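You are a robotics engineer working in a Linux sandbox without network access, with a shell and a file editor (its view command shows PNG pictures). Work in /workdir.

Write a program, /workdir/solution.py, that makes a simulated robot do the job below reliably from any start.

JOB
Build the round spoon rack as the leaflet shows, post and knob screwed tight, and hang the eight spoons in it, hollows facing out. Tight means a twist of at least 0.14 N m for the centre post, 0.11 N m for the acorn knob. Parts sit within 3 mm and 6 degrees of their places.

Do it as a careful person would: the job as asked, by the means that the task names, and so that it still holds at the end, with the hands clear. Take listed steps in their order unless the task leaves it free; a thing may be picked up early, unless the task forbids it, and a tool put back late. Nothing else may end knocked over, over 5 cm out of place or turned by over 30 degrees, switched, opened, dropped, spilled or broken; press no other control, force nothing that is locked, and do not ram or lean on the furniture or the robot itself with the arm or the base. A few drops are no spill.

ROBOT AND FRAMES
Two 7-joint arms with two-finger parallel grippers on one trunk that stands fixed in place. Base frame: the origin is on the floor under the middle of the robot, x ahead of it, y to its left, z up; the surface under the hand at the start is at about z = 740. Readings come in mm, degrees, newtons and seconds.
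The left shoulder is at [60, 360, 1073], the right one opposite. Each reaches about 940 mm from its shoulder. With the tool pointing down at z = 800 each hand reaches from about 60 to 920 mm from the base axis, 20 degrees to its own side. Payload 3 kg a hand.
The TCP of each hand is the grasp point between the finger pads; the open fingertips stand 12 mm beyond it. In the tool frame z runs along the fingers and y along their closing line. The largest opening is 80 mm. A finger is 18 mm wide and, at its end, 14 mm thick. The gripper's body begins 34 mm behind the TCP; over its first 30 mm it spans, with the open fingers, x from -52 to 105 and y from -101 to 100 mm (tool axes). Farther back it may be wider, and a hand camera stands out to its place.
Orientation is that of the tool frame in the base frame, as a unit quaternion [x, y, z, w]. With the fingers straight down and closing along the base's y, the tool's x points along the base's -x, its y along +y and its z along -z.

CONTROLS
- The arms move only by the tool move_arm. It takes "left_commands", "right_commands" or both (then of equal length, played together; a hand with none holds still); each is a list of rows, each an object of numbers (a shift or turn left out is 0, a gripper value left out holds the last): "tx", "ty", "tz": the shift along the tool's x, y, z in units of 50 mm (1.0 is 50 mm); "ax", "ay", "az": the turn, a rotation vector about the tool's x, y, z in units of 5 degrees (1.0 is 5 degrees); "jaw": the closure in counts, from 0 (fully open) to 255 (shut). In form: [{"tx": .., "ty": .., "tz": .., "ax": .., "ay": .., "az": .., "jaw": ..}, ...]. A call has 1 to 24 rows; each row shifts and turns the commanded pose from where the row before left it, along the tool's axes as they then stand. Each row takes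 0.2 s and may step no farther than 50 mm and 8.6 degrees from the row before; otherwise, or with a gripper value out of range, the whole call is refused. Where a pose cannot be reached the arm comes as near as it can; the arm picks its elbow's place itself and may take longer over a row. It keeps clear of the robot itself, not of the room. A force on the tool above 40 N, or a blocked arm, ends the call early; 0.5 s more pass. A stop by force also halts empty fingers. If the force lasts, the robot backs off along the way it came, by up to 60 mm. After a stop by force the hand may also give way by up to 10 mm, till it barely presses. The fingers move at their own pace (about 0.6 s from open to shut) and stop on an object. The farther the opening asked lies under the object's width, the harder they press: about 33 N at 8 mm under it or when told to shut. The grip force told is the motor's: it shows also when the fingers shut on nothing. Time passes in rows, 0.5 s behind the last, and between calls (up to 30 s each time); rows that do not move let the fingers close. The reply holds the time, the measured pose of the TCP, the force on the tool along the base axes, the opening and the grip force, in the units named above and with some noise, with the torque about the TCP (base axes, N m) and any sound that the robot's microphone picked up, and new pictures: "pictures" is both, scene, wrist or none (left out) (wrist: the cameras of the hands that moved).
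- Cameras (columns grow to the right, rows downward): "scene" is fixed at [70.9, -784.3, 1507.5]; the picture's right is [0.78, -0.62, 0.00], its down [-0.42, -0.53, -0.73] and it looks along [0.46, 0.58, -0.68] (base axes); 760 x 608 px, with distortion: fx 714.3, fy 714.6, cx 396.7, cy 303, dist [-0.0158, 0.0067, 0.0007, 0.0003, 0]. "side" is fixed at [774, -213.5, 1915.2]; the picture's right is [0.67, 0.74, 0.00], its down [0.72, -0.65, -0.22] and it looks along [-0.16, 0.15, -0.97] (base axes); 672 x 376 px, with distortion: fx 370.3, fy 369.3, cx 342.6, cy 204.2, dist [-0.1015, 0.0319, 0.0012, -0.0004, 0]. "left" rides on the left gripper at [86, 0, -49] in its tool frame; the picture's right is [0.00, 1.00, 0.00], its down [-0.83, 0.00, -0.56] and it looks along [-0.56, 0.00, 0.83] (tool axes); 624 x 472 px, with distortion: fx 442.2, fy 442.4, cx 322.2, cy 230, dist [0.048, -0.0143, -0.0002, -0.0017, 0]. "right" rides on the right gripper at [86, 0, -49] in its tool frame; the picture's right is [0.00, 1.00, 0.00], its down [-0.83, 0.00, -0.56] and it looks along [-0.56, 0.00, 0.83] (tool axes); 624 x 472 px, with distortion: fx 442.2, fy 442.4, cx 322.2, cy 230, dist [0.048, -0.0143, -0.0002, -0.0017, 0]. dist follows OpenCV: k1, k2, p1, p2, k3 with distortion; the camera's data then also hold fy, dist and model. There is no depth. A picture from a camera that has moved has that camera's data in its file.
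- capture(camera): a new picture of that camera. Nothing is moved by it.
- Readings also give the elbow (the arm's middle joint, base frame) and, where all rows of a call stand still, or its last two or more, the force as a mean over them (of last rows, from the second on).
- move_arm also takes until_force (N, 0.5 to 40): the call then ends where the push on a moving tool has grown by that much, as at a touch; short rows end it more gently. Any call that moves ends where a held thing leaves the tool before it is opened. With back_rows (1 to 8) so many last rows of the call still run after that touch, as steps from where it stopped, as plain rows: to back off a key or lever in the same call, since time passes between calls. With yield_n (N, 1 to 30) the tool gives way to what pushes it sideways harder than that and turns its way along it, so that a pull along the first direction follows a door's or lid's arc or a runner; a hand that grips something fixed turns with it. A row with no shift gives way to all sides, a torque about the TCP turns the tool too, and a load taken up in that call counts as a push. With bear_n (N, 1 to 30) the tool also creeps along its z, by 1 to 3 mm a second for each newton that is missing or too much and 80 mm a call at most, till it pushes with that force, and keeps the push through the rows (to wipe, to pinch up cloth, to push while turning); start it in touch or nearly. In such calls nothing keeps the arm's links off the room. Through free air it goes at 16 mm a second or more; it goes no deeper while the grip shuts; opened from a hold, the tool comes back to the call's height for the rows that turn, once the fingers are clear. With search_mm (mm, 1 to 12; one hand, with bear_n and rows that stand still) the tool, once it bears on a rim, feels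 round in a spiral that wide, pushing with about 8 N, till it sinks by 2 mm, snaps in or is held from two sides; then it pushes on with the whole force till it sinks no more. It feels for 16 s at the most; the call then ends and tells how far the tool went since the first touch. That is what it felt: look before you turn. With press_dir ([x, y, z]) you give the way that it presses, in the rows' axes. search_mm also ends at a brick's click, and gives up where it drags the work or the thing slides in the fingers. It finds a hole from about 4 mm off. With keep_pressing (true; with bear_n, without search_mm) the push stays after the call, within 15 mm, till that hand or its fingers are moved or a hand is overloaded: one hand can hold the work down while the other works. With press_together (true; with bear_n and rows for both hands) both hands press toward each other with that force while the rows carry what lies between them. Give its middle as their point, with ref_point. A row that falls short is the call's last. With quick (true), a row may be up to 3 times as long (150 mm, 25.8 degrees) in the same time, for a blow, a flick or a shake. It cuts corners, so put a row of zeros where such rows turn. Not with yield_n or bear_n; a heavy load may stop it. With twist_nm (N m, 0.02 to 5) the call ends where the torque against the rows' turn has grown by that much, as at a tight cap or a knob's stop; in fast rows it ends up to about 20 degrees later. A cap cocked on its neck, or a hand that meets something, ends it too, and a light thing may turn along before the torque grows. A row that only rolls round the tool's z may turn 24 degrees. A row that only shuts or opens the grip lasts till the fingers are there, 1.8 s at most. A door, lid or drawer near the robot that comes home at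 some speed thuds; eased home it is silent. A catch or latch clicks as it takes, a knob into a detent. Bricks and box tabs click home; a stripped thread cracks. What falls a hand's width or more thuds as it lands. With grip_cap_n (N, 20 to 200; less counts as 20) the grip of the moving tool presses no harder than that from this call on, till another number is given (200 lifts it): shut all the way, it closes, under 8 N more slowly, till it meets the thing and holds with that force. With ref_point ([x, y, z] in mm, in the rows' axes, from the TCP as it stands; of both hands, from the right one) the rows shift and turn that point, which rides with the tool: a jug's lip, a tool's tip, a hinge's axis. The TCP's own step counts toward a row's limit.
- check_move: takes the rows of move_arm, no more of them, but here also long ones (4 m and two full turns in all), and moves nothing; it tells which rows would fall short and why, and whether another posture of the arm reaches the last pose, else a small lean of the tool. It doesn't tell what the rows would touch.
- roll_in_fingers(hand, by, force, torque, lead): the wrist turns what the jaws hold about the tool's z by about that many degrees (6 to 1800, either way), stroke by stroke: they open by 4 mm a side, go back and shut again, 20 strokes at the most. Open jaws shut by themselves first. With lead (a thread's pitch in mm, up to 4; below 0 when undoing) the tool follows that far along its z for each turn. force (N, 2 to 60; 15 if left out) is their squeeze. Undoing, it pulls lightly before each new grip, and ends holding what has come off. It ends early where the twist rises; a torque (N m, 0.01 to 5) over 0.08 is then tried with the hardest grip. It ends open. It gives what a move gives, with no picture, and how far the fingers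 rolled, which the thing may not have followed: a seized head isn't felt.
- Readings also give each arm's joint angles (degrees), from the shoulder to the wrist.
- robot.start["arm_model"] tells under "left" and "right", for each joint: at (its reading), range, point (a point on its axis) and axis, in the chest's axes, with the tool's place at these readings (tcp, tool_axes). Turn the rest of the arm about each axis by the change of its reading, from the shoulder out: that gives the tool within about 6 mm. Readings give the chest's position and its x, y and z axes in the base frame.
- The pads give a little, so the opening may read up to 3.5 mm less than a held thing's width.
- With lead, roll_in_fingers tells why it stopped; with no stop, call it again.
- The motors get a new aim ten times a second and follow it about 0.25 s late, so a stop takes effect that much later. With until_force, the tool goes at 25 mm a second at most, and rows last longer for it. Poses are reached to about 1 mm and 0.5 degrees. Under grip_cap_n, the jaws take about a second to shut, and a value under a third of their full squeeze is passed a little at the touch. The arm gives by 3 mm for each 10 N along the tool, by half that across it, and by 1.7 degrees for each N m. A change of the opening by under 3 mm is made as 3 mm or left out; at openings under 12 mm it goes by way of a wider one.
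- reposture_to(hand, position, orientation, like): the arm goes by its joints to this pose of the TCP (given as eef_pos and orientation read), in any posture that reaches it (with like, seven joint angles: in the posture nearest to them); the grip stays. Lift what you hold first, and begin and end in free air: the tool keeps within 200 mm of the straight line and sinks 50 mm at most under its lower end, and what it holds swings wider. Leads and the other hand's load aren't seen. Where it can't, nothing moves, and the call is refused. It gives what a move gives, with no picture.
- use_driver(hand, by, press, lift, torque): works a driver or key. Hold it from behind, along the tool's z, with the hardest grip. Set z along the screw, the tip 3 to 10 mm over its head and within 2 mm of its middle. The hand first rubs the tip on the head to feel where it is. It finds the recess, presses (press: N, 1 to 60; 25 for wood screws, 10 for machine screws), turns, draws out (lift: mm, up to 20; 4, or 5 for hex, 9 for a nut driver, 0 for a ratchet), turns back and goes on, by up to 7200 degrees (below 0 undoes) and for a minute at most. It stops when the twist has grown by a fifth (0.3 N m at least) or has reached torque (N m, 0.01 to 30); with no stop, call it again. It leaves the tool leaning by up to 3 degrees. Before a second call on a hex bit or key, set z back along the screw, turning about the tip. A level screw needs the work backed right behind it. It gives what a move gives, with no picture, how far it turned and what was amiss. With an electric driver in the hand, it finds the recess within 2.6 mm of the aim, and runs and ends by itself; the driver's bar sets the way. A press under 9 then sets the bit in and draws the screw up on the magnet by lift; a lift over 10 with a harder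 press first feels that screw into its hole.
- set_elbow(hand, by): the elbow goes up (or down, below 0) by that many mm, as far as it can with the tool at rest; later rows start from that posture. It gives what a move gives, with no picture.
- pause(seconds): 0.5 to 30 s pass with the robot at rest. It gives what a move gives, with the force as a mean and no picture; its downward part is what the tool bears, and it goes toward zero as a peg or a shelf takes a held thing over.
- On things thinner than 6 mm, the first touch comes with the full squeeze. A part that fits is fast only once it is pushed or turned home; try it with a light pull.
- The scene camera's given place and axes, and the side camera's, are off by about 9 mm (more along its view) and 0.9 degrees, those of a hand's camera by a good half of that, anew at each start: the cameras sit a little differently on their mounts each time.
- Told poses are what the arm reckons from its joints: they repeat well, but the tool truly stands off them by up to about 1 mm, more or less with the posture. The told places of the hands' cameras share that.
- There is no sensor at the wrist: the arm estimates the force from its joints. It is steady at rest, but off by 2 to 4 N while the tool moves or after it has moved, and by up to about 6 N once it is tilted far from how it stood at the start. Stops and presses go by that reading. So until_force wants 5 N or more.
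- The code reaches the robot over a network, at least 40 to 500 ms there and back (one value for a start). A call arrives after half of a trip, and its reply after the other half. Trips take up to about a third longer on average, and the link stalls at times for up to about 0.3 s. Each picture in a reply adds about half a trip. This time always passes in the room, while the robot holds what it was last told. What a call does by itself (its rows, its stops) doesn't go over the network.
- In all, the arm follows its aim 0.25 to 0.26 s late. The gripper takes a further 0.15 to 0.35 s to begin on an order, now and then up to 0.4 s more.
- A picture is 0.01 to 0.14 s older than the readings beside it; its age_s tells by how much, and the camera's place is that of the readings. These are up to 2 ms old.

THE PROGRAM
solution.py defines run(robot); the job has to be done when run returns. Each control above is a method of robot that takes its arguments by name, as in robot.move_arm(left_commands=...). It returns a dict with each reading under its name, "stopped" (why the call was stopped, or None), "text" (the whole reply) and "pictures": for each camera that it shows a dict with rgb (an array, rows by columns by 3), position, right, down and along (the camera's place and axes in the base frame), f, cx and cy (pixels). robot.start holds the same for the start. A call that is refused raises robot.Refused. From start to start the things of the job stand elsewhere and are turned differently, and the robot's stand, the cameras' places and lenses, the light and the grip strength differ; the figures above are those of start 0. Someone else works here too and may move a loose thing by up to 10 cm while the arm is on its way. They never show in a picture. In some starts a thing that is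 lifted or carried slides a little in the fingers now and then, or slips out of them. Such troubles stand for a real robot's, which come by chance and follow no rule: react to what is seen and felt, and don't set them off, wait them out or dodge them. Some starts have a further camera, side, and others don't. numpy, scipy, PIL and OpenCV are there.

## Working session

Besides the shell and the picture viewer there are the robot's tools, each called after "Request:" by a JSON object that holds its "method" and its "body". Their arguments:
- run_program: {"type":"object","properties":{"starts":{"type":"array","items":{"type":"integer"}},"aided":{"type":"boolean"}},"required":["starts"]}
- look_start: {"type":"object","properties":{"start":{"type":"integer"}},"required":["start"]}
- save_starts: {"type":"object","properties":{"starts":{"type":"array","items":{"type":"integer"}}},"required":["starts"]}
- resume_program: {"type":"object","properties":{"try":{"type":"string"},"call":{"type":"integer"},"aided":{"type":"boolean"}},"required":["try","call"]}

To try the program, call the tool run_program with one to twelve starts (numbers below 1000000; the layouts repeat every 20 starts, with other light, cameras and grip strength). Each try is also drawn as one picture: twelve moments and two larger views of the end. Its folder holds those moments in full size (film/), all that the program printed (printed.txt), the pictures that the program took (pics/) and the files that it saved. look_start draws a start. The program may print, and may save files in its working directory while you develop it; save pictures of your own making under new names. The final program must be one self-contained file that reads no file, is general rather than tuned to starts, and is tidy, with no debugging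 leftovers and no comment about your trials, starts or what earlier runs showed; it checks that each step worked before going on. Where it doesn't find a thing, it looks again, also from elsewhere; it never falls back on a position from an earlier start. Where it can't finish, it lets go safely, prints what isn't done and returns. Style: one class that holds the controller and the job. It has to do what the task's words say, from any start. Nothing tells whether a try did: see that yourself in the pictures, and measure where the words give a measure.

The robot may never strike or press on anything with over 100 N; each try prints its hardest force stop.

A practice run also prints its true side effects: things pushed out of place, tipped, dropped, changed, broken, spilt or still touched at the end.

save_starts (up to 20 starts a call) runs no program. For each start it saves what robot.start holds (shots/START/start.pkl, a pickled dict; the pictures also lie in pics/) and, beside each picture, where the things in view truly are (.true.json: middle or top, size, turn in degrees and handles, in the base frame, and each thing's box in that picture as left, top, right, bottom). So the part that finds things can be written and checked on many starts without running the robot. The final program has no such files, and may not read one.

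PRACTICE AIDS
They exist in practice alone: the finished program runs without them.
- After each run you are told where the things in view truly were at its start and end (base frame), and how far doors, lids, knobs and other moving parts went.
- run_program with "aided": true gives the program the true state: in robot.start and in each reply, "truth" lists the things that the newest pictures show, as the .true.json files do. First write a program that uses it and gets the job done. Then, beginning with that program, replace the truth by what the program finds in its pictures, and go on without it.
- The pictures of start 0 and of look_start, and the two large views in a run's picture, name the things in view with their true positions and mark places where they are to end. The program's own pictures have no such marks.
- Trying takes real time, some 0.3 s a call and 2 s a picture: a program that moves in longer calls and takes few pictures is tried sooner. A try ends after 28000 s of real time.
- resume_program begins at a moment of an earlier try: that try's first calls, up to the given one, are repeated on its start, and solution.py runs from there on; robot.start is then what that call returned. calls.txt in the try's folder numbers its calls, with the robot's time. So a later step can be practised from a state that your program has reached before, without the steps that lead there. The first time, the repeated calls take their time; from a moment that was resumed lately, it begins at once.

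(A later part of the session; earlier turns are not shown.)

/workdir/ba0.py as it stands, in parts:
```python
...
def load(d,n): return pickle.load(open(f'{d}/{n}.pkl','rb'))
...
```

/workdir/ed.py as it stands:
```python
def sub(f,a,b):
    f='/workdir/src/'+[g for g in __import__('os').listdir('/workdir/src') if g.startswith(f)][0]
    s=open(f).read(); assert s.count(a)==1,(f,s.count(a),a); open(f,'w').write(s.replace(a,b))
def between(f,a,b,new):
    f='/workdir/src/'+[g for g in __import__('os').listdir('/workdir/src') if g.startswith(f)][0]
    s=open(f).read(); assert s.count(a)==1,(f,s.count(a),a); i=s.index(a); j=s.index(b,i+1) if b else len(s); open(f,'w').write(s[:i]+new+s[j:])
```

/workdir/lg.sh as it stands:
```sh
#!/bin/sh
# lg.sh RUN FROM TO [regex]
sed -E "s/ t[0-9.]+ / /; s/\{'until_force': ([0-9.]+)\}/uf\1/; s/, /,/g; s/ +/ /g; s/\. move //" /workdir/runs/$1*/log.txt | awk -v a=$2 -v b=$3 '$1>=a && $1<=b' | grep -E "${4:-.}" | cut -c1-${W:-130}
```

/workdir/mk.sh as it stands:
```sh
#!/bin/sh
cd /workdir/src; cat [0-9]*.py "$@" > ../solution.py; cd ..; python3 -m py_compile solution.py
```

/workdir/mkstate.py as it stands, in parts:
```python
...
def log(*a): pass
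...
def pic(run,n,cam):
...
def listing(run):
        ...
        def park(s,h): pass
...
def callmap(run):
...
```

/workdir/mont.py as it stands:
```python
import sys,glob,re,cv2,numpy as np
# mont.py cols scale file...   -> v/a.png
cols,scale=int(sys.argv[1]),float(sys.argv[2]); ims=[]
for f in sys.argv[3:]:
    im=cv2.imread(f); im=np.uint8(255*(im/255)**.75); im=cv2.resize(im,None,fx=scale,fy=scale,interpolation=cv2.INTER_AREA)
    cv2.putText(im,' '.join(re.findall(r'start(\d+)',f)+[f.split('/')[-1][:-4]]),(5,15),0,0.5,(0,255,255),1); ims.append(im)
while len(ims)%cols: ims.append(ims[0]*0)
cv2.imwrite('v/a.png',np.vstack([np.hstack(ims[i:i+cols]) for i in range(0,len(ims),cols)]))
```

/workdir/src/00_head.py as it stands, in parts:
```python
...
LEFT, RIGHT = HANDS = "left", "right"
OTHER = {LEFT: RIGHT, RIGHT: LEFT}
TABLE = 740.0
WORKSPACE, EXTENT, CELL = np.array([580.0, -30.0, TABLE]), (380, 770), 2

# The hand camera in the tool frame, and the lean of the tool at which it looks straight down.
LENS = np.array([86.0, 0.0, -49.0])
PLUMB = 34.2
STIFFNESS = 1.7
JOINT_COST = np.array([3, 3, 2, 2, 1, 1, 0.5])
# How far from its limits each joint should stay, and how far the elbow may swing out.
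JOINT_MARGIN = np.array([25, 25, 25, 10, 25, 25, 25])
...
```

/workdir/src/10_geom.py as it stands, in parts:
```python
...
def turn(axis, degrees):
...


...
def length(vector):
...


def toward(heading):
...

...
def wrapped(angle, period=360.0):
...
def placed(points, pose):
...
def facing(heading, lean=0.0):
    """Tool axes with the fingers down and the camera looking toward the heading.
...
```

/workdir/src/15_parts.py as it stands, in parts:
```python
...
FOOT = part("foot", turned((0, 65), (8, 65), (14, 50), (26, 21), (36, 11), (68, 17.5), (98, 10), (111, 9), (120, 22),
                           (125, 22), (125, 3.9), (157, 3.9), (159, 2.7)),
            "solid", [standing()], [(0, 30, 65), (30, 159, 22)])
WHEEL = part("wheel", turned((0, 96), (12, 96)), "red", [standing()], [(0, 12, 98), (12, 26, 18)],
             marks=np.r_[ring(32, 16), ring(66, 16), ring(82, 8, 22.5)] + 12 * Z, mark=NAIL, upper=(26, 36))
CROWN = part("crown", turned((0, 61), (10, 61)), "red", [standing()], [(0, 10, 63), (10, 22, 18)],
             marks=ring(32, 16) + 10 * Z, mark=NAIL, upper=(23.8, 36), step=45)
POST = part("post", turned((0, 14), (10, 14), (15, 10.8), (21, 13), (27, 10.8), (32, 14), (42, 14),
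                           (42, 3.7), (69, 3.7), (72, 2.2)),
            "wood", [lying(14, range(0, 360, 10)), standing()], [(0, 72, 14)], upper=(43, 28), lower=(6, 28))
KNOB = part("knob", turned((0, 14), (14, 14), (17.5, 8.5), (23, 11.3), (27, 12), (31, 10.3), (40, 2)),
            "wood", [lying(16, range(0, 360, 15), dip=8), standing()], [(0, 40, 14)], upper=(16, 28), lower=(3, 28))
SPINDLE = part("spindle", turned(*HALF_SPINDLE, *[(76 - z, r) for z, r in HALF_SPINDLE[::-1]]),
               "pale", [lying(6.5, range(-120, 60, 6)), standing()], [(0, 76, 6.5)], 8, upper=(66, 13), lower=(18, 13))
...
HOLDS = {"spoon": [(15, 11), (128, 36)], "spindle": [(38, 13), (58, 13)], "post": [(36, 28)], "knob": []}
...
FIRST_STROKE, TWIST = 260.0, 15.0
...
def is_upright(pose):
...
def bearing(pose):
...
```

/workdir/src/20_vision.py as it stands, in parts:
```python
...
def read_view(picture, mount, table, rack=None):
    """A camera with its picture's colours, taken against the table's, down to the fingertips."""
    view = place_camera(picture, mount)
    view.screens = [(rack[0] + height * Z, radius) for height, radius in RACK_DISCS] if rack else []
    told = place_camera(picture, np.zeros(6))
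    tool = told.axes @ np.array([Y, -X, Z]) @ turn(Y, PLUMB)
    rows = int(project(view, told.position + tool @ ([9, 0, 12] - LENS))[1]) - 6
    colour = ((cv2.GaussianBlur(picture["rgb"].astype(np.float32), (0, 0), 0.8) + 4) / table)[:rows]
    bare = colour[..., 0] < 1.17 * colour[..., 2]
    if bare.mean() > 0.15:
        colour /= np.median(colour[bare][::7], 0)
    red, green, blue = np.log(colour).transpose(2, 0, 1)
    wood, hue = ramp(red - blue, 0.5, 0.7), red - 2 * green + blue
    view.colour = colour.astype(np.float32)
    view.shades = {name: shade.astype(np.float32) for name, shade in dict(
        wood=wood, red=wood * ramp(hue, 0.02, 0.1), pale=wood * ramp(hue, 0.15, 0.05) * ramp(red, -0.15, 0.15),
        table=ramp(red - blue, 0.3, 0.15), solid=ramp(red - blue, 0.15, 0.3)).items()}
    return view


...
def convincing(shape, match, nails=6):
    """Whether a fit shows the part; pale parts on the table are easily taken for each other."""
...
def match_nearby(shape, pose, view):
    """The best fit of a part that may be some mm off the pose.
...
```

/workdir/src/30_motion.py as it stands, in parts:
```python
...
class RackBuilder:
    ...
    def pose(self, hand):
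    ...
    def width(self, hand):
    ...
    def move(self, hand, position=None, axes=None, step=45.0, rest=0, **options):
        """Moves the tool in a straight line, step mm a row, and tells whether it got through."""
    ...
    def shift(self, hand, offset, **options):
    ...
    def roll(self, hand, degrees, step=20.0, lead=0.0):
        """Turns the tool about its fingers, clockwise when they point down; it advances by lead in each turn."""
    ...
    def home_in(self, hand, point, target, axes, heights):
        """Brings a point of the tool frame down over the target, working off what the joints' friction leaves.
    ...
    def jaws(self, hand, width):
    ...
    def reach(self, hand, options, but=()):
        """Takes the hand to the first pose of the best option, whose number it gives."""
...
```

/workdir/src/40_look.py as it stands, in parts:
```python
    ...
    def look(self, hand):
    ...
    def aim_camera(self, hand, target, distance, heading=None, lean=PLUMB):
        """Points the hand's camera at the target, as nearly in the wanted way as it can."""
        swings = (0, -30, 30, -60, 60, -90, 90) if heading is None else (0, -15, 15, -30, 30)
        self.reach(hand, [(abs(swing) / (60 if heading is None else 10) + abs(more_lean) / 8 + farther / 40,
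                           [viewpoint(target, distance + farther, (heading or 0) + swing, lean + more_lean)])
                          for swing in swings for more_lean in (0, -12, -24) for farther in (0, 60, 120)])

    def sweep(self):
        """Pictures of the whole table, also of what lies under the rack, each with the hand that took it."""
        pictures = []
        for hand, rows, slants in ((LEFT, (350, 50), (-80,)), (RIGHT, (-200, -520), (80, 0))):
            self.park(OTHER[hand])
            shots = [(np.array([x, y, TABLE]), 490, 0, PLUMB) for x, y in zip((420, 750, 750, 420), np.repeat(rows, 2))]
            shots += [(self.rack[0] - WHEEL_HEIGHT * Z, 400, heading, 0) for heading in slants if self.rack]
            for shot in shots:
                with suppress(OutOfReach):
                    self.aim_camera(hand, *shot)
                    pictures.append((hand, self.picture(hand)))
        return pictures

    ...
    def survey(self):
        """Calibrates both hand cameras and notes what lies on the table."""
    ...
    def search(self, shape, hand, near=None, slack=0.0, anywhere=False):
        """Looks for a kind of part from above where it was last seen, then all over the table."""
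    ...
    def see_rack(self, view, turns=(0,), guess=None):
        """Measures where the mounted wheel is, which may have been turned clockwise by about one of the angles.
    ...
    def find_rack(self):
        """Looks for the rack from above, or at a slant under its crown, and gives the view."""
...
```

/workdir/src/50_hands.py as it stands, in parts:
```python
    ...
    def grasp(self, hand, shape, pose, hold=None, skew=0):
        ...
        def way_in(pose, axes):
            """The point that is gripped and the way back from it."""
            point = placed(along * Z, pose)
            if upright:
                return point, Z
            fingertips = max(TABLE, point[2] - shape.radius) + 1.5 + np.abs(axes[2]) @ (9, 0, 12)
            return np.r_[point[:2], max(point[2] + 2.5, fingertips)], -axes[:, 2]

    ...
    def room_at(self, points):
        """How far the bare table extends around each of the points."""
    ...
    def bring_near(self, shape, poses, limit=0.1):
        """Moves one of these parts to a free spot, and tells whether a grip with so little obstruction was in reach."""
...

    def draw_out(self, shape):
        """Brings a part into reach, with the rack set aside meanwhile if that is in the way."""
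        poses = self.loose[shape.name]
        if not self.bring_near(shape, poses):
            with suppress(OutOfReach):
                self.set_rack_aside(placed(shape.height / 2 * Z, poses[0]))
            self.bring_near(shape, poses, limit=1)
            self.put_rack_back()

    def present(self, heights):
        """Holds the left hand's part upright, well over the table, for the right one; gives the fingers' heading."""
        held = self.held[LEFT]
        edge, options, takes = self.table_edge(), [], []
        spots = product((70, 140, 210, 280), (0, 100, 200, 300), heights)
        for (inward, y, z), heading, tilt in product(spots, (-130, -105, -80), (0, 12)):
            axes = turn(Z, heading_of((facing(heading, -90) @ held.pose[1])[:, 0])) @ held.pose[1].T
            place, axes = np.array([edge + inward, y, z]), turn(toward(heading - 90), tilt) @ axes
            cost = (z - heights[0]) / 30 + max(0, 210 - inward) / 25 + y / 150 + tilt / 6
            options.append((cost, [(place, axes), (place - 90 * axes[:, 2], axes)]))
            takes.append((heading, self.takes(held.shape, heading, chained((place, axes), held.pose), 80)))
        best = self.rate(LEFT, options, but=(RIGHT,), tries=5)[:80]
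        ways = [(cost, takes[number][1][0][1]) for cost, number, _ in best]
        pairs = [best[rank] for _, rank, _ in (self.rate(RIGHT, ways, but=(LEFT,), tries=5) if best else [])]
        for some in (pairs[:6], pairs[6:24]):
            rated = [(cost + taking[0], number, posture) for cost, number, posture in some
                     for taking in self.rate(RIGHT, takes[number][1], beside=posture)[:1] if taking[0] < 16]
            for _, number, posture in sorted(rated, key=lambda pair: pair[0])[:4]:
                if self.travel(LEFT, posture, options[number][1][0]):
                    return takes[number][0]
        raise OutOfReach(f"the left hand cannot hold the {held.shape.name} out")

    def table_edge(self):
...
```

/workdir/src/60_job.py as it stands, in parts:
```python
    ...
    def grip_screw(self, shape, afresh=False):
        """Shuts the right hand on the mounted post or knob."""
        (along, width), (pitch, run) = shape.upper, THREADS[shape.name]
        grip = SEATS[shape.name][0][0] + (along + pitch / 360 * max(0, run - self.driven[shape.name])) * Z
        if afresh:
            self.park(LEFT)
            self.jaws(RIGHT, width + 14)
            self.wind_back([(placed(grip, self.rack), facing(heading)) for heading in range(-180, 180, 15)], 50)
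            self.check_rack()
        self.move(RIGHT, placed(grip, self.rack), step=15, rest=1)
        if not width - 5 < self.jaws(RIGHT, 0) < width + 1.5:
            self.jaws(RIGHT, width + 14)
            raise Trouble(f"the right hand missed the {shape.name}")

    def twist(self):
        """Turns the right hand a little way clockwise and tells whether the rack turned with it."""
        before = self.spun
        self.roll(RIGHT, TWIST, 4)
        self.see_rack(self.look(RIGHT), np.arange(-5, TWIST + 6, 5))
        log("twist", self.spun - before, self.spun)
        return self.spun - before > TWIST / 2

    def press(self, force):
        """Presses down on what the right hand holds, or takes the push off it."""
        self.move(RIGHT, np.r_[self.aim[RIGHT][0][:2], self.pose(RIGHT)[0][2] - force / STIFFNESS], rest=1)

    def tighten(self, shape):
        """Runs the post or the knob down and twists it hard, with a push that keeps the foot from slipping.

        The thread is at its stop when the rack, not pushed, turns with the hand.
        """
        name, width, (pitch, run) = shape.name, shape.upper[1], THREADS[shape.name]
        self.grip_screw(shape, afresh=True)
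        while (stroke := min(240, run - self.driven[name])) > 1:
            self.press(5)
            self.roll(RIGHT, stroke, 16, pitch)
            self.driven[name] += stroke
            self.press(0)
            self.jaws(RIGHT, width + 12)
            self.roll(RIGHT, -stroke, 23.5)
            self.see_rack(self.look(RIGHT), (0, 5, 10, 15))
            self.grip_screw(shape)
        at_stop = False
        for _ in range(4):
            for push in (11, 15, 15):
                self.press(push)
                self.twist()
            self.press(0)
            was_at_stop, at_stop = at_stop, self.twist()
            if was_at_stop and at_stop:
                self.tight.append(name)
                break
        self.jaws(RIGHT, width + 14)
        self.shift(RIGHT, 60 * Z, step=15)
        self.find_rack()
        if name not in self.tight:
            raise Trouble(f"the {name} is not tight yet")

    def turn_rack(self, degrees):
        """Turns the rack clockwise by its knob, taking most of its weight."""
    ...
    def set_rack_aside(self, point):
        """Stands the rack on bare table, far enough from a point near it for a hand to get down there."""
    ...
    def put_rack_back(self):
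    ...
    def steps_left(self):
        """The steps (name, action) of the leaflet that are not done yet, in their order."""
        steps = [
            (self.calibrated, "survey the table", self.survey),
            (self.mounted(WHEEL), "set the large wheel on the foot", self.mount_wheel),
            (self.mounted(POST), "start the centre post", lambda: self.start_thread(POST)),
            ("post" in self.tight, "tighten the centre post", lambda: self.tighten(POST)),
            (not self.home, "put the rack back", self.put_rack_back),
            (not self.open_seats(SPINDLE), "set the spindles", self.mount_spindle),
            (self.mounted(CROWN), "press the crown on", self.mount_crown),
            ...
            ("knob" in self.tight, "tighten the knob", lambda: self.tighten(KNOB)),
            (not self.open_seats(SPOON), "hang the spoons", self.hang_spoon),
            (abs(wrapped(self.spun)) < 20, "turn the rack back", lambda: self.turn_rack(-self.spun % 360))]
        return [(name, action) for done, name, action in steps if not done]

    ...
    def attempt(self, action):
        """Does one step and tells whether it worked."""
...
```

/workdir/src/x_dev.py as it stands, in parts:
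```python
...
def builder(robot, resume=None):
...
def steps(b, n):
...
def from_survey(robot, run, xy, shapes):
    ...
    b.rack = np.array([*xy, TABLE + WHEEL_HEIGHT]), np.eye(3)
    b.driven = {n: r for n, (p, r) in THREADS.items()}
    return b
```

```bash
cd /workdir && python3 - <<'E'
exec(open('ed.py').read())
sub('00',"np.array([580.0, -30.0, TABLE]), (380, 770), 2","np.array([610.0, -30.0, TABLE]), (410, 770), 2")
sub('40',"for more_lean in (0, -12, -24) for farther","for more_lean in (0, -12, -24, -36) for farther")
between('40','    def sweep(self):','            shots += [(self.rack','''    def sweep(self):
        """Pictures of the whole table and from under the rack, each with its hand, taken from new places each time."""
        pictures, offset = [], np.zeros(3)
        if self.room is not None:
            offset = self.random.uniform(-40, 40, 3) * [1, 1, 0] + max(0, self.table_edge() - 320) * X
        for hand, rows, slants in ((LEFT, (350, 50), (-80,)), (RIGHT, (-200, -520), (80, 0))):
            self.park(OTHER[hand])
            shots = [(offset + [x, y, TABLE], 490, 0, PLUMB) for x, y in zip((420, 750, 750, 420), np.repeat(rows, 2))]
''')
between('50','    def draw_out(self, shape):','    def present(self','''    def rake(self, shape, pose):
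        """Draws a lying part that no grip can get at into the open, with the fingertips set down behind it."""
        def stroke(pose, hold, side, lean):
            out, axes = toward(bearing(pose) + side), facing(bearing(pose) - side, lean)
            behind = np.r_[placed(hold[0] * Z, pose)[:2], TABLE + 1.5] - (hold[1] / 2 + 3) * out
            room = self.room_at(behind + np.outer((45, 80), out)).min()
            cost = (400 / room if room > 15 else np.inf) + abs(lean) / 10 + 2 * (hold is not shape.lower)
            return cost, [(behind - axes @ FINGER_EDGE + way, axes) for way in (70 * Z + 20 * out, 0, 70 * out)]

        ways = list(product([shape.lower] + HOLDS[shape.name], (-90, 90), (0, -14, -20, -26)))
        for hand in HANDS:
            with suppress(OutOfReach):
                self.park(OTHER[hand])
                self.jaws(hand, 0)
                way = ways[self.reach(hand, [stroke(pose, *way) for way in ways], but=(shape.name,))]
                match = match_nearby(shape, pose, self.look(hand))
                _, (down, axes), (end, _) = stroke(match.pose if convincing(shape, match) else pose, *way)[1]
                self.move(hand, down + 30 * Z, axes, step=15)
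                self.move(hand, self.home_in(hand, np.zeros(3), down, axes, (20, 12)), step=3, rest=1, until_force=6)
                self.move(hand, down + 0.05 * (end - down))
                self.move(hand, end, step=5, until_force=12)
                self.shift(hand, 70 * Z, step=15)
                return self.search(shape, hand, anywhere=True)

    def draw_out(self, shape):
        """Brings a part into reach, with the rack set aside meanwhile if that is in the way."""
        poses = self.loose[shape.name]
        if not self.bring_near(shape, poses):
            with suppress(OutOfReach):
                self.set_rack_aside(placed(shape.height / 2 * Z, poses[0]))
            if not self.bring_near(shape, poses, limit=1) and not is_upright(poses[0]):
                self.rake(shape, poses[0])
                self.bring_near(shape, sorted(self.loose[shape.name], key=lambda pose: length(pose[0] - poses[0][0]))[:1])
            self.put_rack_back()

''')
sub('00',"LENS = np.array([86.0, 0.0, -49.0])\nPLUMB = 34.2\n","LENS = np.array([86.0, 0.0, -49.0])\nPLUMB = 34.2\n# The edge of the fingertips that is nearest to the camera.\nFINGER_EDGE = np.array([9.0, 0.0, 12.0])\n")
sub('20',"([9, 0, 12] - LENS)","(FINGER_EDGE - LENS)")
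sub('50',"np.abs(axes[2]) @ (9, 0, 12)","np.abs(axes[2]) @ FINGER_EDGE")
between('60','    def twist(self):','    def press(self','''    def twist(self):
        """Turns the right hand a little way clockwise and tells whether the rack turned with it."""
        before = self.spun
        self.roll(RIGHT, TWIST, 4)
        self.see_rack(self.look(RIGHT), np.arange(-5, TWIST + 6, 5))
        log("twist", self.spun - before, self.spun)
        return self.spun - before > TWIST / 2

''')
sub('60','''        The thread is at its stop when the rack, not pushed, turns with the hand.
''','''        The thread is at its stop when, with no push, the rack turns with the hand or the part forces the jaws apart.
''')
sub('60','''        at_stop = False
        for _ in range(4):
            for push in (11, 15, 15):
                self.press(push)
                self.twist()
            self.press(0)
            was_at_stop, at_stop = at_stop, self.twist()
''','''        at_stop, narrowest = False, self.width(RIGHT)
        for _ in range(4):
            for push in (11, 11, 14):
                self.press(push)
                self.twist()
                narrowest = min(narrowest, self.width(RIGHT))
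            self.press(0)
            was_at_stop, at_stop = at_stop, self.twist() or self.width(RIGHT) > narrowest + 1
''')
sub('60','''"hang the spoons", self.hang_spoon),
            (abs(wrapped(self.spun)) < 20, "turn the rack back", lambda: self.turn_rack(-self.spun % 360))]''','''"hang the spoons", self.hang_spoon)]''')
sub('x_dev',"    b.driven = {n: r","    b.room = None; b.driven = {n: r")
E
python3 mont.py 3 0.8 runs/058_start197/pics/{1103,1111,1115,1120,1122,1124,1126,1129,1131}_*.png; python3 -c "
from mkstate import *
m,a,b=callmap('058_start197'); print([(n,c,m[n]) for n,c in listing('058_start197') if 1130<n<1300])"
```

```text
[(1131, 'right', 1064), (1133, 'right', 1066), (1135, 'right', 1068), (1137, 'right', 1070), (1142, 'right', 1075), (1144, 'right', 1077), (1150, 'left', 1083), (1161, 'left', 1094), (1174, 'right', 1107), (1176, 'right', 1109), (1180, 'left', 1113), (1182, 'left', 1115), (1184, 'left', 1117), (1186, 'left', 1119), (1189, 'left', 1121), (1193, 'right', 1125), (1195, 'right', 1127), (1197, 'right', 1129), (1199, 'right', 1131), (1201, 'right', 1133), (1203, 'right', 1135), (1211, 'right', 1143), (1221, 'right', 1153), (1229, 'right', 1161), (1239, 'right', 1170), (1241, 'right', 1172), (1243, 'right', 1174), (1246, 'right', 1177), (1251, 'right', 1182), (1253, 'right', 1184), (1255, 'right', 1186), (1257, 'right', 1188), (1259, 'right', 1190), (1264, 'right', 1195), (1266, 'right', 1197), (1269, 'right', 1200), (1277, 'right', 1208), (1287, 'right', 1218), (1296, 'right', 1226)]
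```

```bash
cd /workdir && python3 - <<'E'
exec(open('ed.py').read())
sub('60','''        The thread is at its stop when, with no push, the rack turns with the hand or the part forces the jaws apart.
''','''        The thread is at its stop when the rack, not pushed, turns with the hand, or when the jaws are forced apart.
''')
between('60','        at_stop, narrowest =','        self.jaws(RIGHT, width + 14)\n        self.shift(RIGHT, 60 * Z, step=15)\n        self.find_rack()\n        if name not','''        at_stop, widths = False, [self.width(RIGHT)]
        for _ in range(4):
            was_at_stop = at_stop
            for push in (11, 11, 14, 0):
                self.press(push)
                at_stop = self.twist()
                widths.append(self.width(RIGHT))
            if was_at_stop and at_stop or max(widths - np.minimum.accumulate(widths)) > 1.3:
                self.tight.append(name)
                break
''')
E
cat > src/x9.py <<'E'
def run(robot):
    b = from_survey(robot, '058_start197', (491, -76), (FOOT, WHEEL, POST, SPINDLE, CROWN, KNOB))
    b.tight = ['post', 'knob']; b.loose['spoon'] = []; b.stale = True
    b.attempt(b.back_off); b.attempt(b.count_spoons)
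    steps(b, 3)
    print([n for n, _ in b.steps_left()])
E
./mk.sh x_dev.py x9.py
```

```text
(no output)
```

Request:
{"method": "resume_program", "body": {"try": "058_start197", "call": 1107}}

```text
start 197: the program ran to its end; ended at 1919 s after 173 calls; force stops 0; side effects: none; picture: runs/060_start197/film.png
truly, at the start (base frame, mm): spoon rack foot middle [488.0, -76.0, 819.0], turned -55.0 degrees; large spoon wheel middle [508.0, -294.0, 753.0], turned -89.0 degrees; small crown wheel middle [390.0, -575.0, 751.0], turned 147.0 degrees; boxwood spindle middle [281.0, -176.0, 784.0], turned -94.0 degrees; boxwood spindle middle [278.0, -217.0, 784.0], turned -94.0 degrees; boxwood spindle middle [275.0, -259.0, 784.0], turned -94.0 degrees; boxwood spindle middle [272.0, -301.0, 784.0], turned -94.0 degrees; boxwood spindle middle [325.0, -179.0, 784.0], turned -94.0 degrees; boxwood spindle middle [322.0, -221.0, 784.0], turned -94.0 degrees; boxwood spindle middle [319.0, -263.0, 784.0], turned -94.0 degrees; boxwood spindle middle [315.0, -305.0, 784.0], turned -94.0 degrees; boxwood spoon middle [327.0, 311.0, 756.0], turned -86.0 degrees; boxwood spoon middle [331.0, 253.0, 756.0], turned -86.0 degrees; boxwood spoon middle [335.0, 195.0, 756.0], turned -86.0 degrees; boxwood spoon middle [339.0, 137.0, 756.0], turned -86.0 degrees; boxwood spoon middle [528.0, 262.0, 756.0], turned -91.0 degrees
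truly, at the end (base frame, mm): spoon rack foot middle [490.0, -67.0, 819.0], turned 41.0 degrees; large spoon wheel middle [490.0, -66.0, 878.0], turned 47.0 degrees; small crown wheel middle [490.0, -66.0, 944.0], turned 1.0 degrees; boxwood spindle middle [537.0, -84.0, 905.0], turned -80.0 degrees; boxwood spindle middle [535.0, -46.0, 905.0], turned -156.0 degrees; boxwood spindle middle [508.0, -20.0, 905.0], turned 24.0 degrees; boxwood spindle middle [470.0, -20.0, 905.0], turned 42.0 degrees; boxwood spindle middle [443.0, -48.0, 905.0], turned -62.0 degrees; boxwood spindle middle [444.0, -86.0, 905.0], turned -121.0 degrees; boxwood spindle middle [472.0, -113.0, 905.0], turned 73.0 degrees; boxwood spindle middle [510.0, -112.0, 905.0], turned -129.0 degrees; boxwood spoon middle [492.0, -146.0, 863.0], turned 2.0 degrees; boxwood spoon middle [546.0, -8.0, 863.0], turned 137.0 degrees; boxwood spoon middle [432.0, -11.0, 863.0], turned -133.0 degrees; boxwood spoon middle [661.0, -282.0, 745.0], turned -169.0 degrees; boxwood spoon middle [570.0, -64.0, 863.0], turned 92.0 degrees
['hang the spoons']
```

```bash
cd /workdir && W=170 ./lg.sh 060 0 200 '^ *[0-9]+ +[<>!a-zA-Z]' | head -90; cat pv.py
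```

```text
 0 wall 2233 cpu 1 {}
 0 > attempt back_off
 0 > back_off
 0 < attempt = True
 0 wall 2233 cpu 1 {}
 0 > attempt count_spoons
 0 > count_spoons
 0 > find_rack
 2 < find_rack = view2
 4 spoons 0.00 1.00 1.00 1.00 1.00 1.00 0.00 0.00
 4 < attempt = True
 4 wall 2241 cpu 2 {'reposture_to': 6,'capture': 2}
 4 > attempt hang_spoon
 4 > hang_spoon
 4 > fetch spoon
 4 > pick spoon
 4 > search spoon right anywhere=True
 30 > take_stock (view8,view10,view12,view14,view16,view20,view22,view24..)
 30 > grasp left spoon ([290.8,-69.8,742.7],<x-75.0 z[-14.9,55.3,2.7]>)
 33 l [330.7,559.7,1150.2] F[-1.4,2.1,-1.4] Tz0.1 w22.1 q[-21,-42,-12,144,-8,77,-28] 
 33 ! grasp OutOfReach the left hand finds no way to [273. -2. 754.]
 33 > grasp left spoon ([689.3,100.9,742.7],<x30.4 z[-49.4,-29.0,2.7]>)
 33 ! grasp OutOfReach the spoon cannot be gripped there
 33 < pick = False
 33 > draw_out spoon
 33 > bring_near spoon (([290.8,-69.8,742.7],<x-75.0 z[-14.9,55.3,2.7]>),([644.9,-205.9,742.7],<x100.0 z[10.0,-56.4,2.7]>),([689.3,100.9,742.7],<x30.4 z[-49.4,-29.0,2.7]>
 33 > grasp left spoon ([290.8,-69.8,742.7],<x-75.0 z[-14.9,55.3,2.7]>) (70,11) 0
 34 l [330.7,559.7,1150.1] F[-1.3,1.9,-1.5] Tz0.09 w22.1 q[-21,-42,-12,144,-8,77,-28] 
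 34 ! grasp OutOfReach the left hand finds no way to [273. -2. 754.]
 34 > grasp right spoon ([290.8,-69.8,742.7],<x-75.0 z[-14.9,55.3,2.7]>) (70,11) 0
 35 r [331.0,-559.6,1149.9] F[-0.4,-0.8,0.7] Tz0.07 w21.8 q[-20,-42,-13,144,-9,77,-28] 
 35 ! grasp OutOfReach the right hand finds no way to [273. -2. 754.]
 35 > grasp left spoon ([290.8,-69.8,742.7],<x-75.0 z[-14.9,55.3,2.7]>) (15,11) 0
 36 l [330.7,559.7,1150.1] F[-1.4,2.0,-1.5] Tz0.09 w22.1 q[-21,-42,-12,144,-8,77,-28] 
 36 ! grasp OutOfReach the left hand finds no way to [287. -55. 754.]
 36 > grasp right spoon ([290.8,-69.8,742.7],<x-75.0 z[-14.9,55.3,2.7]>) (15,11) 0
 37 r [331.0,-559.6,1149.9] F[-0.3,-0.9,0.7] Tz0.08 w21.8 q[-20,-42,-13,144,-9,77,-28] 
 37 ! grasp OutOfReach the right hand finds no way to [287. -55. 754.]
 37 > grasp left spoon ([290.8,-69.8,742.7],<x-75.0 z[-14.9,55.3,2.7]>) (128,36) 0
 38 l [330.7,559.7,1150.2] F[-1.3,1.9,-1.6] Tz0.09 w54.1 q[-21,-42,-12,144,-8,77,-28] 
 38 ! grasp OutOfReach the left hand finds no way to [258. 54. 754.]
 38 > grasp right spoon ([290.8,-69.8,742.7],<x-75.0 z[-14.9,55.3,2.7]>) (128,36) 0
 39 r [331.0,-559.6,1149.9] F[-0.2,-0.7,0.7] Tz0.08 w53.8 q[-20,-42,-13,144,-9,77,-28] 
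 39 ! grasp OutOfReach the right hand finds no way to [258. 54. 754.]
 39 > grasp left spoon ([290.8,-69.8,742.7],<x-75.0 z[-14.9,55.3,2.7]>) (70,11) 22
 40 l [330.7,559.7,1150.2] F[-1.3,1.9,-1.4] Tz0.1 w40.3 q[-21,-42,-12,144,-8,77,-28] 
 45 l [280.6,-11.2,808.9] F[0.4,1.2,0.6] Tz0.01 w40.3 q[16,22,40,140,-22,39,22] 
 45 > home_in left [0.0,0.0,0.0] [272.7,-0.8,755.3] <x127.1 z[-8.4,11.1,-55.6]> (14,6)
 46 l [272.4,-0.8,769.1] F[1.5,0.7,-1.2] Tz0.11 w40.3 q[20,28,35,140,-28,34,26] uf14 
 47 l [272.5,-0.7,761.8] F[-0.7,0.2,-0.6] Tz0.14 w40.3 q[20,29,33,140,-29,33,27] uf14 
 47 < home_in = [273.3,-1.0,755.3]
 48 l [273.5,-0.7,755.4] F[0.1,-0.2,-1.2] Tz0.01 w40.3 q[21,30,32,140,-30,33,27] uf10 
 48 > close_on left spoon ([314.9,-56.6,742.7],<x-52.9 z[-34.5,45.7,2.7]>) 70 11 14
 49 l [273.5,-0.6,755.5] F[0.0,0.0,-1.0] Tz0.01 w9.9 q[21,30,32,140,-30,33,27] 
 50 l [278.0,-6.5,784.3] F[0.1,0.8,-3.2] Tz-0.11 w9.9 q[18,26,36,140,-26,36,24] 
 51 l [283.1,-13.5,818.6] F[-2.0,1.8,-3.5] Tz-0.1 w9.9 q[16,21,41,139,-20,40,20] 
 51 > set_down left
 51 > put_down left [480.0,60.0,740.0] ((1.50,742.70,<x60.0 z[-28.6,-49.6,2.7]>),(1.00,742.70,<x90.0 z[0.0,-57.2,2.7]>),(0.50,742.70,<x120.0 z[28.6,-49.6,2.7]>),(0.00,742
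 54 l [563.3,340.4,782.1] F[-0.5,1.0,-0.9] Tz0.2 w9.9 q[-13,27,7,138,-51,2,-136] 
 54 > lower left [563.7,340.0,760.0] 6
 55 l [563.9,340.0,756.9] F[0.2,1.7,-0.7] Tz0.03 w9.9 q[-7,31,0,136,-55,-2,-132] uf6 
 56 l [563.7,340.2,756.8] F[0.1,1.7,-0.7] Tz0.03 w9.9 q[-7,31,0,136,-55,-2,-132] 
 56 < lower = -3.20
 56 > let_go left 60 spare=20
 57 l [563.8,340.2,756.8] F[0.1,1.7,-0.7] Tz0.04 w30.0 q[-7,31,0,136,-55,-2,-132] 
 58 l [563.7,340.4,816.4] F[-1.6,1.2,-4.2] Tz-0.01 w30.0 q[-22,22,17,141,-45,6,-142] 
 58 < bring_near = True
 58 > pick spoon
 58 > grasp left spoon ([689.3,100.9,742.7],<x30.4 z[-49.4,-29.0,2.7]>)
 58 ! grasp OutOfReach the spoon cannot be gripped there
 58 > grasp left spoon ([494.1,340.0,742.7],<x180.0 z[57.2,0.0,2.7]>)
 59 l [563.6,340.4,816.4] F[-1.8,1.1,-4.2] Tz-0.02 w22.1 q[-22,22,17,141,-45,6,-142] 
 62 l [563.1,340.6,808.4] F[-1.0,1.9,-0.2] Tz0.02 w22.1 q[-14,22,14,136,-14,23,12] 
 62 > home_in left [0.0,0.0,0.0] [563.3,340.5,753.5] <x-179.8 z[0.0,0.0,-57.3]> (14,6)
 63 l [563.2,341.2,767.6] F[-1.4,0.4,-0.3] Tz0.18 w22.1 q[-11,28,11,134,-17,18,14] uf14 
 64 l [563.6,340.1,759.5] F[-0.2,1.3,-0.6] Tz0.15 w22.1 q[-11,30,10,134,-17,18,15] uf14 
 64 < home_in = [563.2,340.2,753.5]
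 65 l [563.3,340.4,753.3] F[0.2,0.9,-0.4] Tz0.14 w22.1 q[-10,30,10,133,-17,17,15] uf10 
 65 > close_on left spoon ([493.4,340.2,742.7],<x-179.8 z[57.2,0.2,2.7]>) 70 11 1.50
 66 l [563.3,340.4,753.3] F[0.2,0.9,-0.5] Tz0.14 w10.2 q[-10,30,10,134,-17,17,15] 
 67 l [562.8,340.2,783.2] F[0.4,1.0,-2.1] Tz0.17 w10.2 q[-12,26,12,135,-15,20,14] 
 68 l [562.6,340.3,818.4] F[0.3,1.5,-4.1] Tz0.16 w10.2 q[-14,20,15,136,-12,24,11] 
 68 < pick = True
 68 > hand_over
 69 r [330.8,-559.8,1150.0] F[-1.1,-1.8,0.0] Tz0.09 w56.8 q[-20,-42,-13,144,-9,77,-28] 
 69 > meet
 69 > present [915.0,960.0]
 71 < present = -130
 71 > see_slide
 72 > see_load left view72
import sys,pickle,cv2,numpy as np
from PIL import Image
# pv.py run n n n ... [run2 n ...]  -> v/a.png, 2 or 3 wide
ims=[]; run=None
for a in sys.argv[1:]:
    if '_' in a: run=a; continue
    p=pickle.load(open(f'/workdir/runs/{run}/p{a}.pkl','rb'))[1]; im=cv2.imdecode(p['rgb'],1); im=np.uint8(255*(im/255)**.75)
    cv2.putText(im,f'{run[-3:]} {a}',(5,18),0,0.6,(255,255,0),2); ims.append(im)
w=2 if len(ims)<=4 else 3
while len(ims)%w and len(ims)>w: ims.append(ims[0]*0)
im=np.vstack([np.hstack(ims[i:i+w]) for i in range(0,len(ims),w)])
if w==3: im=cv2.resize(im,None,fx=0.75,fy=0.75,interpolation=cv2.INTER_AREA)
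Image.fromarray(im).save('/workdir/v/a.png')
```

```bash
cd /workdir && W=170 ./lg.sh 060 72 200 '[<>!] (attempt|grasp|rake|draw_out|set_rack|bring_near|turn_rack|square)' | head -40; ls runs/060_start197/ck*; cat > src/x9.py <<'E'
def run(robot):
    b = builder(robot, ('060_start197', 173))
    steps(b, 2)
    print([n for n, _ in b.steps_left()])
E
./mk.sh x_dev.py x9.py; tail -2 runs/060_start197/calls.txt
```

```text
 92 > square_spoon ([58.0,-58.0,-80.0],<x-45.0 z[0.0,0.0,57.3]>)
 93 < attempt = True
 93 > attempt hang_spoon
 93 > grasp left spoon ([689.3,100.9,742.7],<x30.4 z[-49.4,-29.0,2.7]>)
 93 ! grasp OutOfReach the spoon cannot be gripped there
 93 > draw_out spoon
 93 > bring_near spoon (([644.9,-205.9,742.7],<x100.0 z[10.0,-56.4,2.7]>),([689.3,100.9,742.7],<x30.4 z[-49.4,-29.0,2.7]>))
 93 > grasp left spoon ([689.3,100.9,742.7],<x30.4 z[-49.4,-29.0,2.7]>) (70,11) 0
 93 ! grasp OutOfReach the spoon cannot be gripped there
 93 > grasp right spoon ([689.3,100.9,742.7],<x30.4 z[-49.4,-29.0,2.7]>) (70,11) 0
 93 ! grasp OutOfReach the spoon cannot be gripped there
 93 > grasp left spoon ([689.3,100.9,742.7],<x30.4 z[-49.4,-29.0,2.7]>) (15,11) 0
 96 ! grasp OutOfReach the left hand finds no way to [676. 93. 755.]
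 96 > grasp right spoon ([689.3,100.9,742.7],<x30.4 z[-49.4,-29.0,2.7]>) (15,11) 0
 97 ! grasp OutOfReach the right hand finds no way to [676. 93. 755.]
 97 > grasp left spoon ([689.3,100.9,742.7],<x30.4 z[-49.4,-29.0,2.7]>) (15,11) 22
 115 < bring_near = True
 115 > grasp left spoon ([701.0,311.5,743.5],<x-60.0 z[28.6,-49.6,0.0]>)
 150 > square_spoon ([-0.0,-82.0,-80.0],<x-90.0 z[0.0,0.0,57.3]>)
 151 < attempt = True
 151 > attempt hang_spoon
 151 > turn_rack 60.00
 173 < attempt = True
 173 > attempt <lambda>
 173 < attempt = True
runs/060_start197/ck0.pkl
runs/060_start197/ck151.pkl
runs/060_start197/ck173.pkl
runs/060_start197/ck4.pkl
runs/060_start197/ck93.pkl
1279 1919.0 s reposture_to
1280 1919.0 s capture
```

Request:
{"method": "resume_program", "body": {"try": "060_start197", "call": 1280}}

```text
start 197: the program ran to its end; ended at 2118 s after 122 calls; force stops 0; side effects: none; picture: runs/061_start197/film.png
truly, at the start (base frame, mm): spoon rack foot middle [488.0, -76.0, 819.0], turned -55.0 degrees; large spoon wheel middle [508.0, -294.0, 753.0], turned -89.0 degrees; small crown wheel middle [390.0, -575.0, 751.0], turned 147.0 degrees; boxwood spindle middle [281.0, -176.0, 784.0], turned -94.0 degrees; boxwood spindle middle [278.0, -217.0, 784.0], turned -94.0 degrees; boxwood spindle middle [275.0, -259.0, 784.0], turned -94.0 degrees; boxwood spindle middle [272.0, -301.0, 784.0], turned -94.0 degrees; boxwood spindle middle [325.0, -179.0, 784.0], turned -94.0 degrees; boxwood spindle middle [322.0, -221.0, 784.0], turned -94.0 degrees; boxwood spindle middle [319.0, -263.0, 784.0], turned -94.0 degrees; boxwood spindle middle [315.0, -305.0, 784.0], turned -94.0 degrees; boxwood spoon middle [327.0, 311.0,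 756.0], turned -86.0 degrees; boxwood spoon middle [331.0, 253.0, 756.0], turned -86.0 degrees; boxwood spoon middle [335.0, 195.0, 756.0], turned -86.0 degrees; boxwood spoon middle [339.0, 137.0, 756.0], turned -86.0 degrees; boxwood spoon middle [528.0, 262.0, 756.0], turned -91.0 degrees
truly, at the end (base frame, mm): spoon rack foot middle [490.0, -66.0, 819.0], turned 41.0 degrees; large spoon wheel middle [490.0, -66.0, 878.0], turned 45.0 degrees; small crown wheel middle [490.0, -66.0, 944.0], turned -1.0 degrees; boxwood spindle middle [536.0, -85.0, 905.0], turned -82.0 degrees; boxwood spindle middle [536.0, -47.0, 905.0], turned -158.0 degrees; boxwood spindle middle [471.0, -20.0, 905.0], turned 40.0 degrees; boxwood spindle middle [444.0, -46.0, 905.0], turned -64.0 degrees; boxwood spindle middle [443.0, -85.0, 905.0], turned -123.0 degrees; boxwood spindle middle [470.0, -112.0, 905.0], turned 71.0 degrees; boxwood spindle middle [508.0, -112.0, 905.0], turned -131.0 degrees; boxwood spoon middle [489.0, -145.0, 863.0], turned 0.0 degrees; boxwood spoon middle [547.0, -10.0, 863.0], turned 135.0 degrees; boxwood spoon middle [434.0, -8.0, 863.0], turned -135.0 degrees; boxwood spoon middle [546.0, -122.0, 863.0], turned 45.0 degrees; boxwood spoon middle [570.0, -67.0, 863.0], turned 90.0 degrees; boxwood spoon middle [491.0, 14.0, 863.0], turned -179.0 degrees
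Trouble: no hand can get at the spoon.
[]
```

```bash
cd /workdir && W=150 ./lg.sh 061 0 2000 | sed -n '/> rake/,/> search/p' | head -40;  W=150 ./lg.sh 061 0 2000 '[<>!] (attempt|rake|draw_out|set_rack|bring_near|turn_rack|square|carry)' | head -40
```

```text
 177 > rake spoon ([644.9,-205.9,742.7],<x100.0 z[10.0,-56.4,2.7]>)
 178 l [329.8,559.8,1149.7] F[-0.9,1.4,-2.6] Tz0.24 w0.0 q[-21,-42,-12,144,-8,77,-28] 
 179 r [330.3,-560.4,1149.9] F[-0.6,0.4,0.3] Tz-0.08 w0.0 q[-21,-42,-12,144,-8,77,-28] 
 180 . repo r [564.5,-515.0,1028.7] F[-0.8,-0.7,-0.2] Tz-0.05 w0.0 q[-10,-6,-5,137,-21,36,-1] 
 181 . repo r [648.7,-276.4,826.1] F[0.6,-1.5,1.3] Tz-0.02 w0.0 q[4,29,-1,131,-29,-7,22] 
 183 r [672.2,-270.5,786.4] F[-1.0,-1.3,0.8] Tz-0.04 w0.0 q[4,37,-1,124,-28,-8,21] 
 183 > home_in right [0.0,0.0,0.0] [672.3,-271.0,756.2] <x-168.9 z[24.7,4.8,-51.5]> (20,12)
 184 r [672.5,-271.1,776.1] F[-0.1,-0.8,1.3] Tz0.1 w0.0 q[5,39,-2,123,-28,-9,21] uf14 
 185 r [672.1,-271.0,768.6] F[-0.5,-1.7,0.4] Tz0.07 w0.0 q[6,40,-2,123,-28,-10,21] uf14 
 185 < home_in = [672.4,-270.8,756.2]
 186 r [672.5,-271.6,760.8] F[-0.7,-3.3,2.7] Tz-0.06 w0.0 q[6,41,-3,122,-27,-10,21] uf6 STOP stopped in row 6 (right hand): the force on the tool chan
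 187 r [670.1,-270.6,757.3] F[0.9,-2.0,3.7] Tz-0.01 w0.0 q[7,42,-4,123,-27,-11,21] 
 188 r [604.9,-284.0,757.6] F[1.1,-1.2,6.1] Tz-0.17 w0.0 q[13,37,-10,135,-25,-20,20] uf12 
 189 r [603.4,-284.7,825.9] F[0.6,-1.8,0.4] Tz-0.07 w0.0 q[7,25,-5,140,-28,-12,21] 
 189 > search spoon right anywhere=True
 173 > attempt hang_spoon
 173 > draw_out spoon
 173 > bring_near spoon (([644.9,-205.9,742.7],<x100.0 z[10.0,-56.4,2.7]>))
 173 < bring_near = False
 173 > set_rack_aside [658.5,-282.6,746.4]
 173 > bring_near spoon (([644.9,-205.9,742.7],<x100.0 z[10.0,-56.4,2.7]>)) limit=1
 177 < bring_near = False
 177 > rake spoon ([644.9,-205.9,742.7],<x100.0 z[10.0,-56.4,2.7]>)
 215 > bring_near spoon (([560.0,-223.5,757.5],<x86.6 z[24.7,-51.7,0.0]>))
 235 < bring_near = True
 238 < attempt = False
 238 > attempt hang_spoon
 239 > draw_out spoon
 239 > bring_near spoon (([392.0,-206.1,742.7],<x90.0 z[0.0,-57.2,2.7]>))
 259 < bring_near = True
 294 > square_spoon ([82.0,0.0,-80.0],<x0.0 z[0.0,0.0,57.3]>)
 295 < attempt = True
 295 > attempt <lambda>
 295 < attempt = True
```

```bash
cd /workdir && python3 -c "
from mkstate import *
for r in ('058_start198','058_start196'):
    print([(n,c[0],np.round(pic(r,n,c)['position']).astype(int).tolist()) for n,c in listing(r) if 54<n<260])"
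```

```text
[(56, 'l', [244, 296, 913]), (60, 'l', [379, 386, 964]), (63, 'l', [380, 337, 930]), (67, 'l', [267, 35, 891]), (79, 'l', [268, 37, 892]), (83, 'l', [356, -17, 1099]), (86, 'l', [422, -58, 910]), (98, 'l', [424, -61, 909]), (102, 'l', [367, -89, 1100]), (116, 'l', [372, -114, 908]), (134, 'l', [291, 199, 892]), (138, 'l', [380, 147, 1100]), (141, 'l', [342, 242, 892]), (177, 'l', [450, 182, 891]), (212, 'l', [543, 218, 894]), (229, 'l', [545, 276, 894]), (249, 'r', [618, 72, 1101]), (251, 'r', [532, 72, 1004]), (255, 'r', [538, -137, 856])]
[(55, 'l', [349, 154, 929]), (59, 'l', [274, 32, 892]), (102, 'l', [429, -109, 890]), (122, 'l', [568, 293, 891]), (157, 'l', [490, 54, 894]), (163, 'l', [488, 55, 894]), (168, 'l', [492, 22, 894]), (189, 'r', [558, -121, 1100]), (192, 'r', [463, -58, 1003]), (196, 'r', [472, -384, 855]), (207, 'r', [462, -58, 1008]), (217, 'r', [420, -468, 916]), (231, 'r', [634, -35, 1027]), (247, 'r', [634, -34, 1039]), (255, 'r', [637, -36, 988])]
```

```bash
cd /workdir && python3 mont.py 4 0.62 runs/058_start198/pics/{067,079,083,086,098,102,116,134}_left.png runs/058_start196/pics/{157,163,168}_left.png runs/058_start198/pics/138_left.png
```

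```text
(no output)
```

View /workdir/v/a.png

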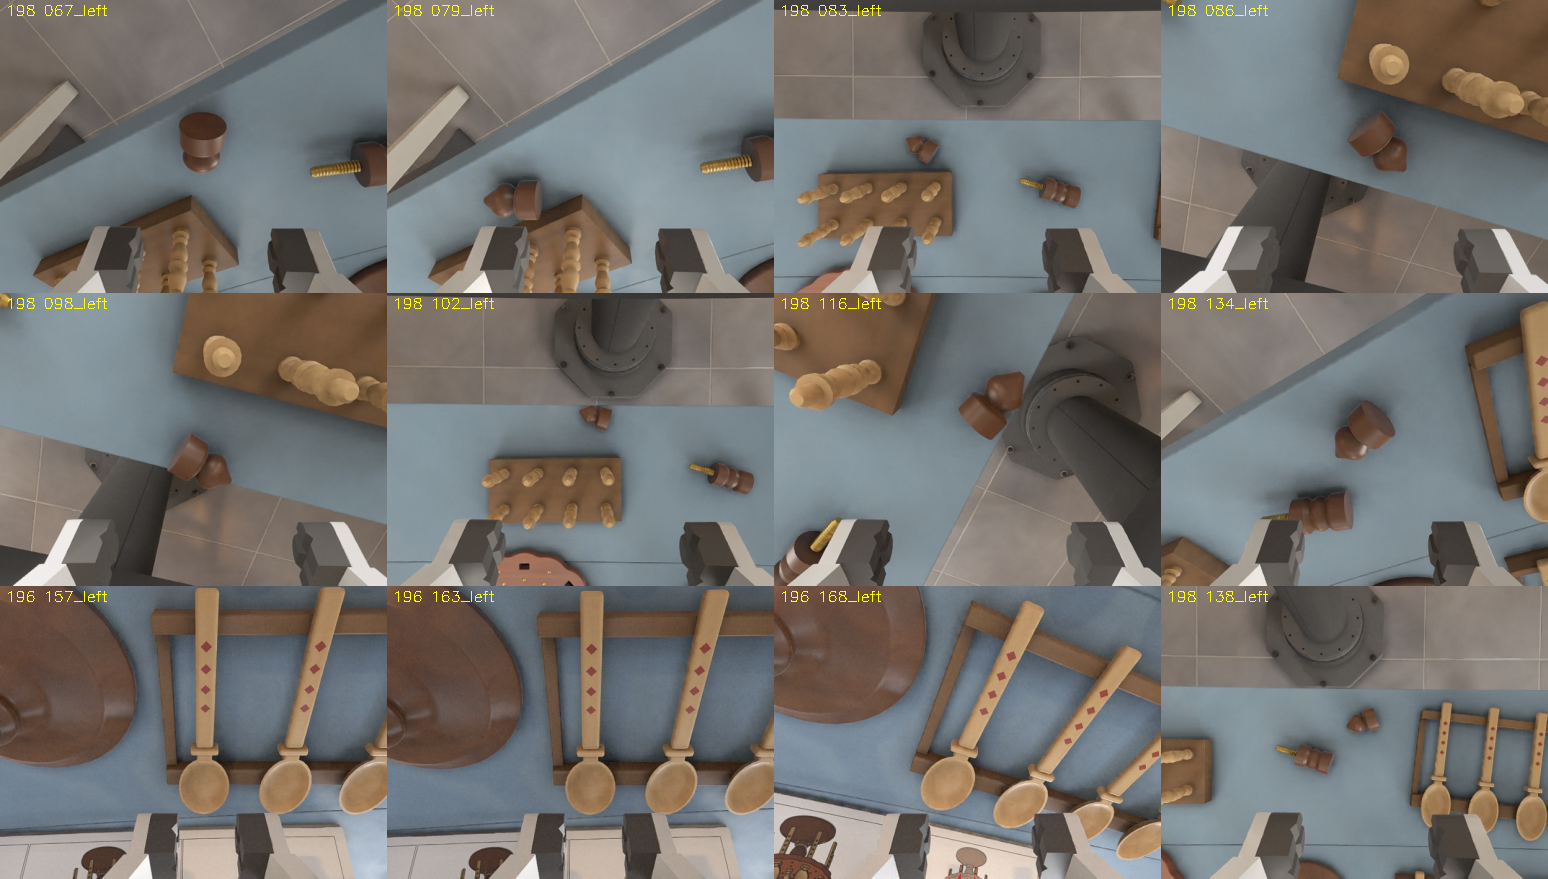

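```bash
cd /workdir && python3 mkstate.py 058_start198 && python3 -c "
from mkstate import *
m,a,b=callmap('058_start198'); print({k:v for k,v in m.items() if 60<k<120})"; sed -n 62,80p runs/058_start198/calls.txt | tr '\n' ';'
cat > src/x9.py <<'E'
def run(robot):
    b = builder(robot); vars(b).update(pickle.load(open('/workdir/runs/058_start198/survey.pkl', 'rb')))
    pose = b.loose['knob'][0]; axes = b.pose(LEFT)[1]
    m = match_nearby(KNOB, pose, b.look(LEFT)); log(pose, m)
    pose, axes = m.pose, turn(Z, wrapped(bearing(m.pose) - bearing(pose), 45)) @ axes
    point = placed(3 * Z, pose) + 2.5 * Z
    b.move(LEFT, point - 55 * axes[:, 2], step=20); b.look(LEFT)
    b.move(LEFT, b.home_in(LEFT, np.zeros(3), point, axes, (14, 6)), step=5, rest=1, until_force=10); b.look(LEFT)
    b.jaws(LEFT, 0); b.look(LEFT)
E
./mk.sh x_dev.py x9.py
```

```text
058_start198 {'left': array([ 0.1,  2.2, -0.6, -0.2, -0.7, -0.5]), 'right': array([ 3.4,  3.6, -7.4,  0.1,  0.2,  0.2])} {'wheel': 1, 'crown': 1, 'foot': 1, 'block': 1, 'spoon': 8, 'post': 1, 'knob': 1, 'spindle': 3} [array([864.,   6., 870.])]
{63: 49, 67: 52, 79: 62, 83: 65, 86: 68, 98: 78, 102: 81, 116: 93}
62 147.4 s capture;63 149.1 s move_arm;64 151.5 s reposture_to;65 152.0 s capture;66 153.9 s move_arm;67 157.5 s reposture_to;68 157.9 s capture;69 159.5 s move_arm;70 162.6 s move_arm;71 164.1 s move_arm;72 165.6 s move_arm;73 167.3 s move_arm;74 168.8 s move_arm;75 170.8 s move_arm;76 172.3 s move_arm;77 173.6 s reposture_to;78 174.1 s capture;79 175.8 s move_arm;80 179.9 s reposture_to;
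```

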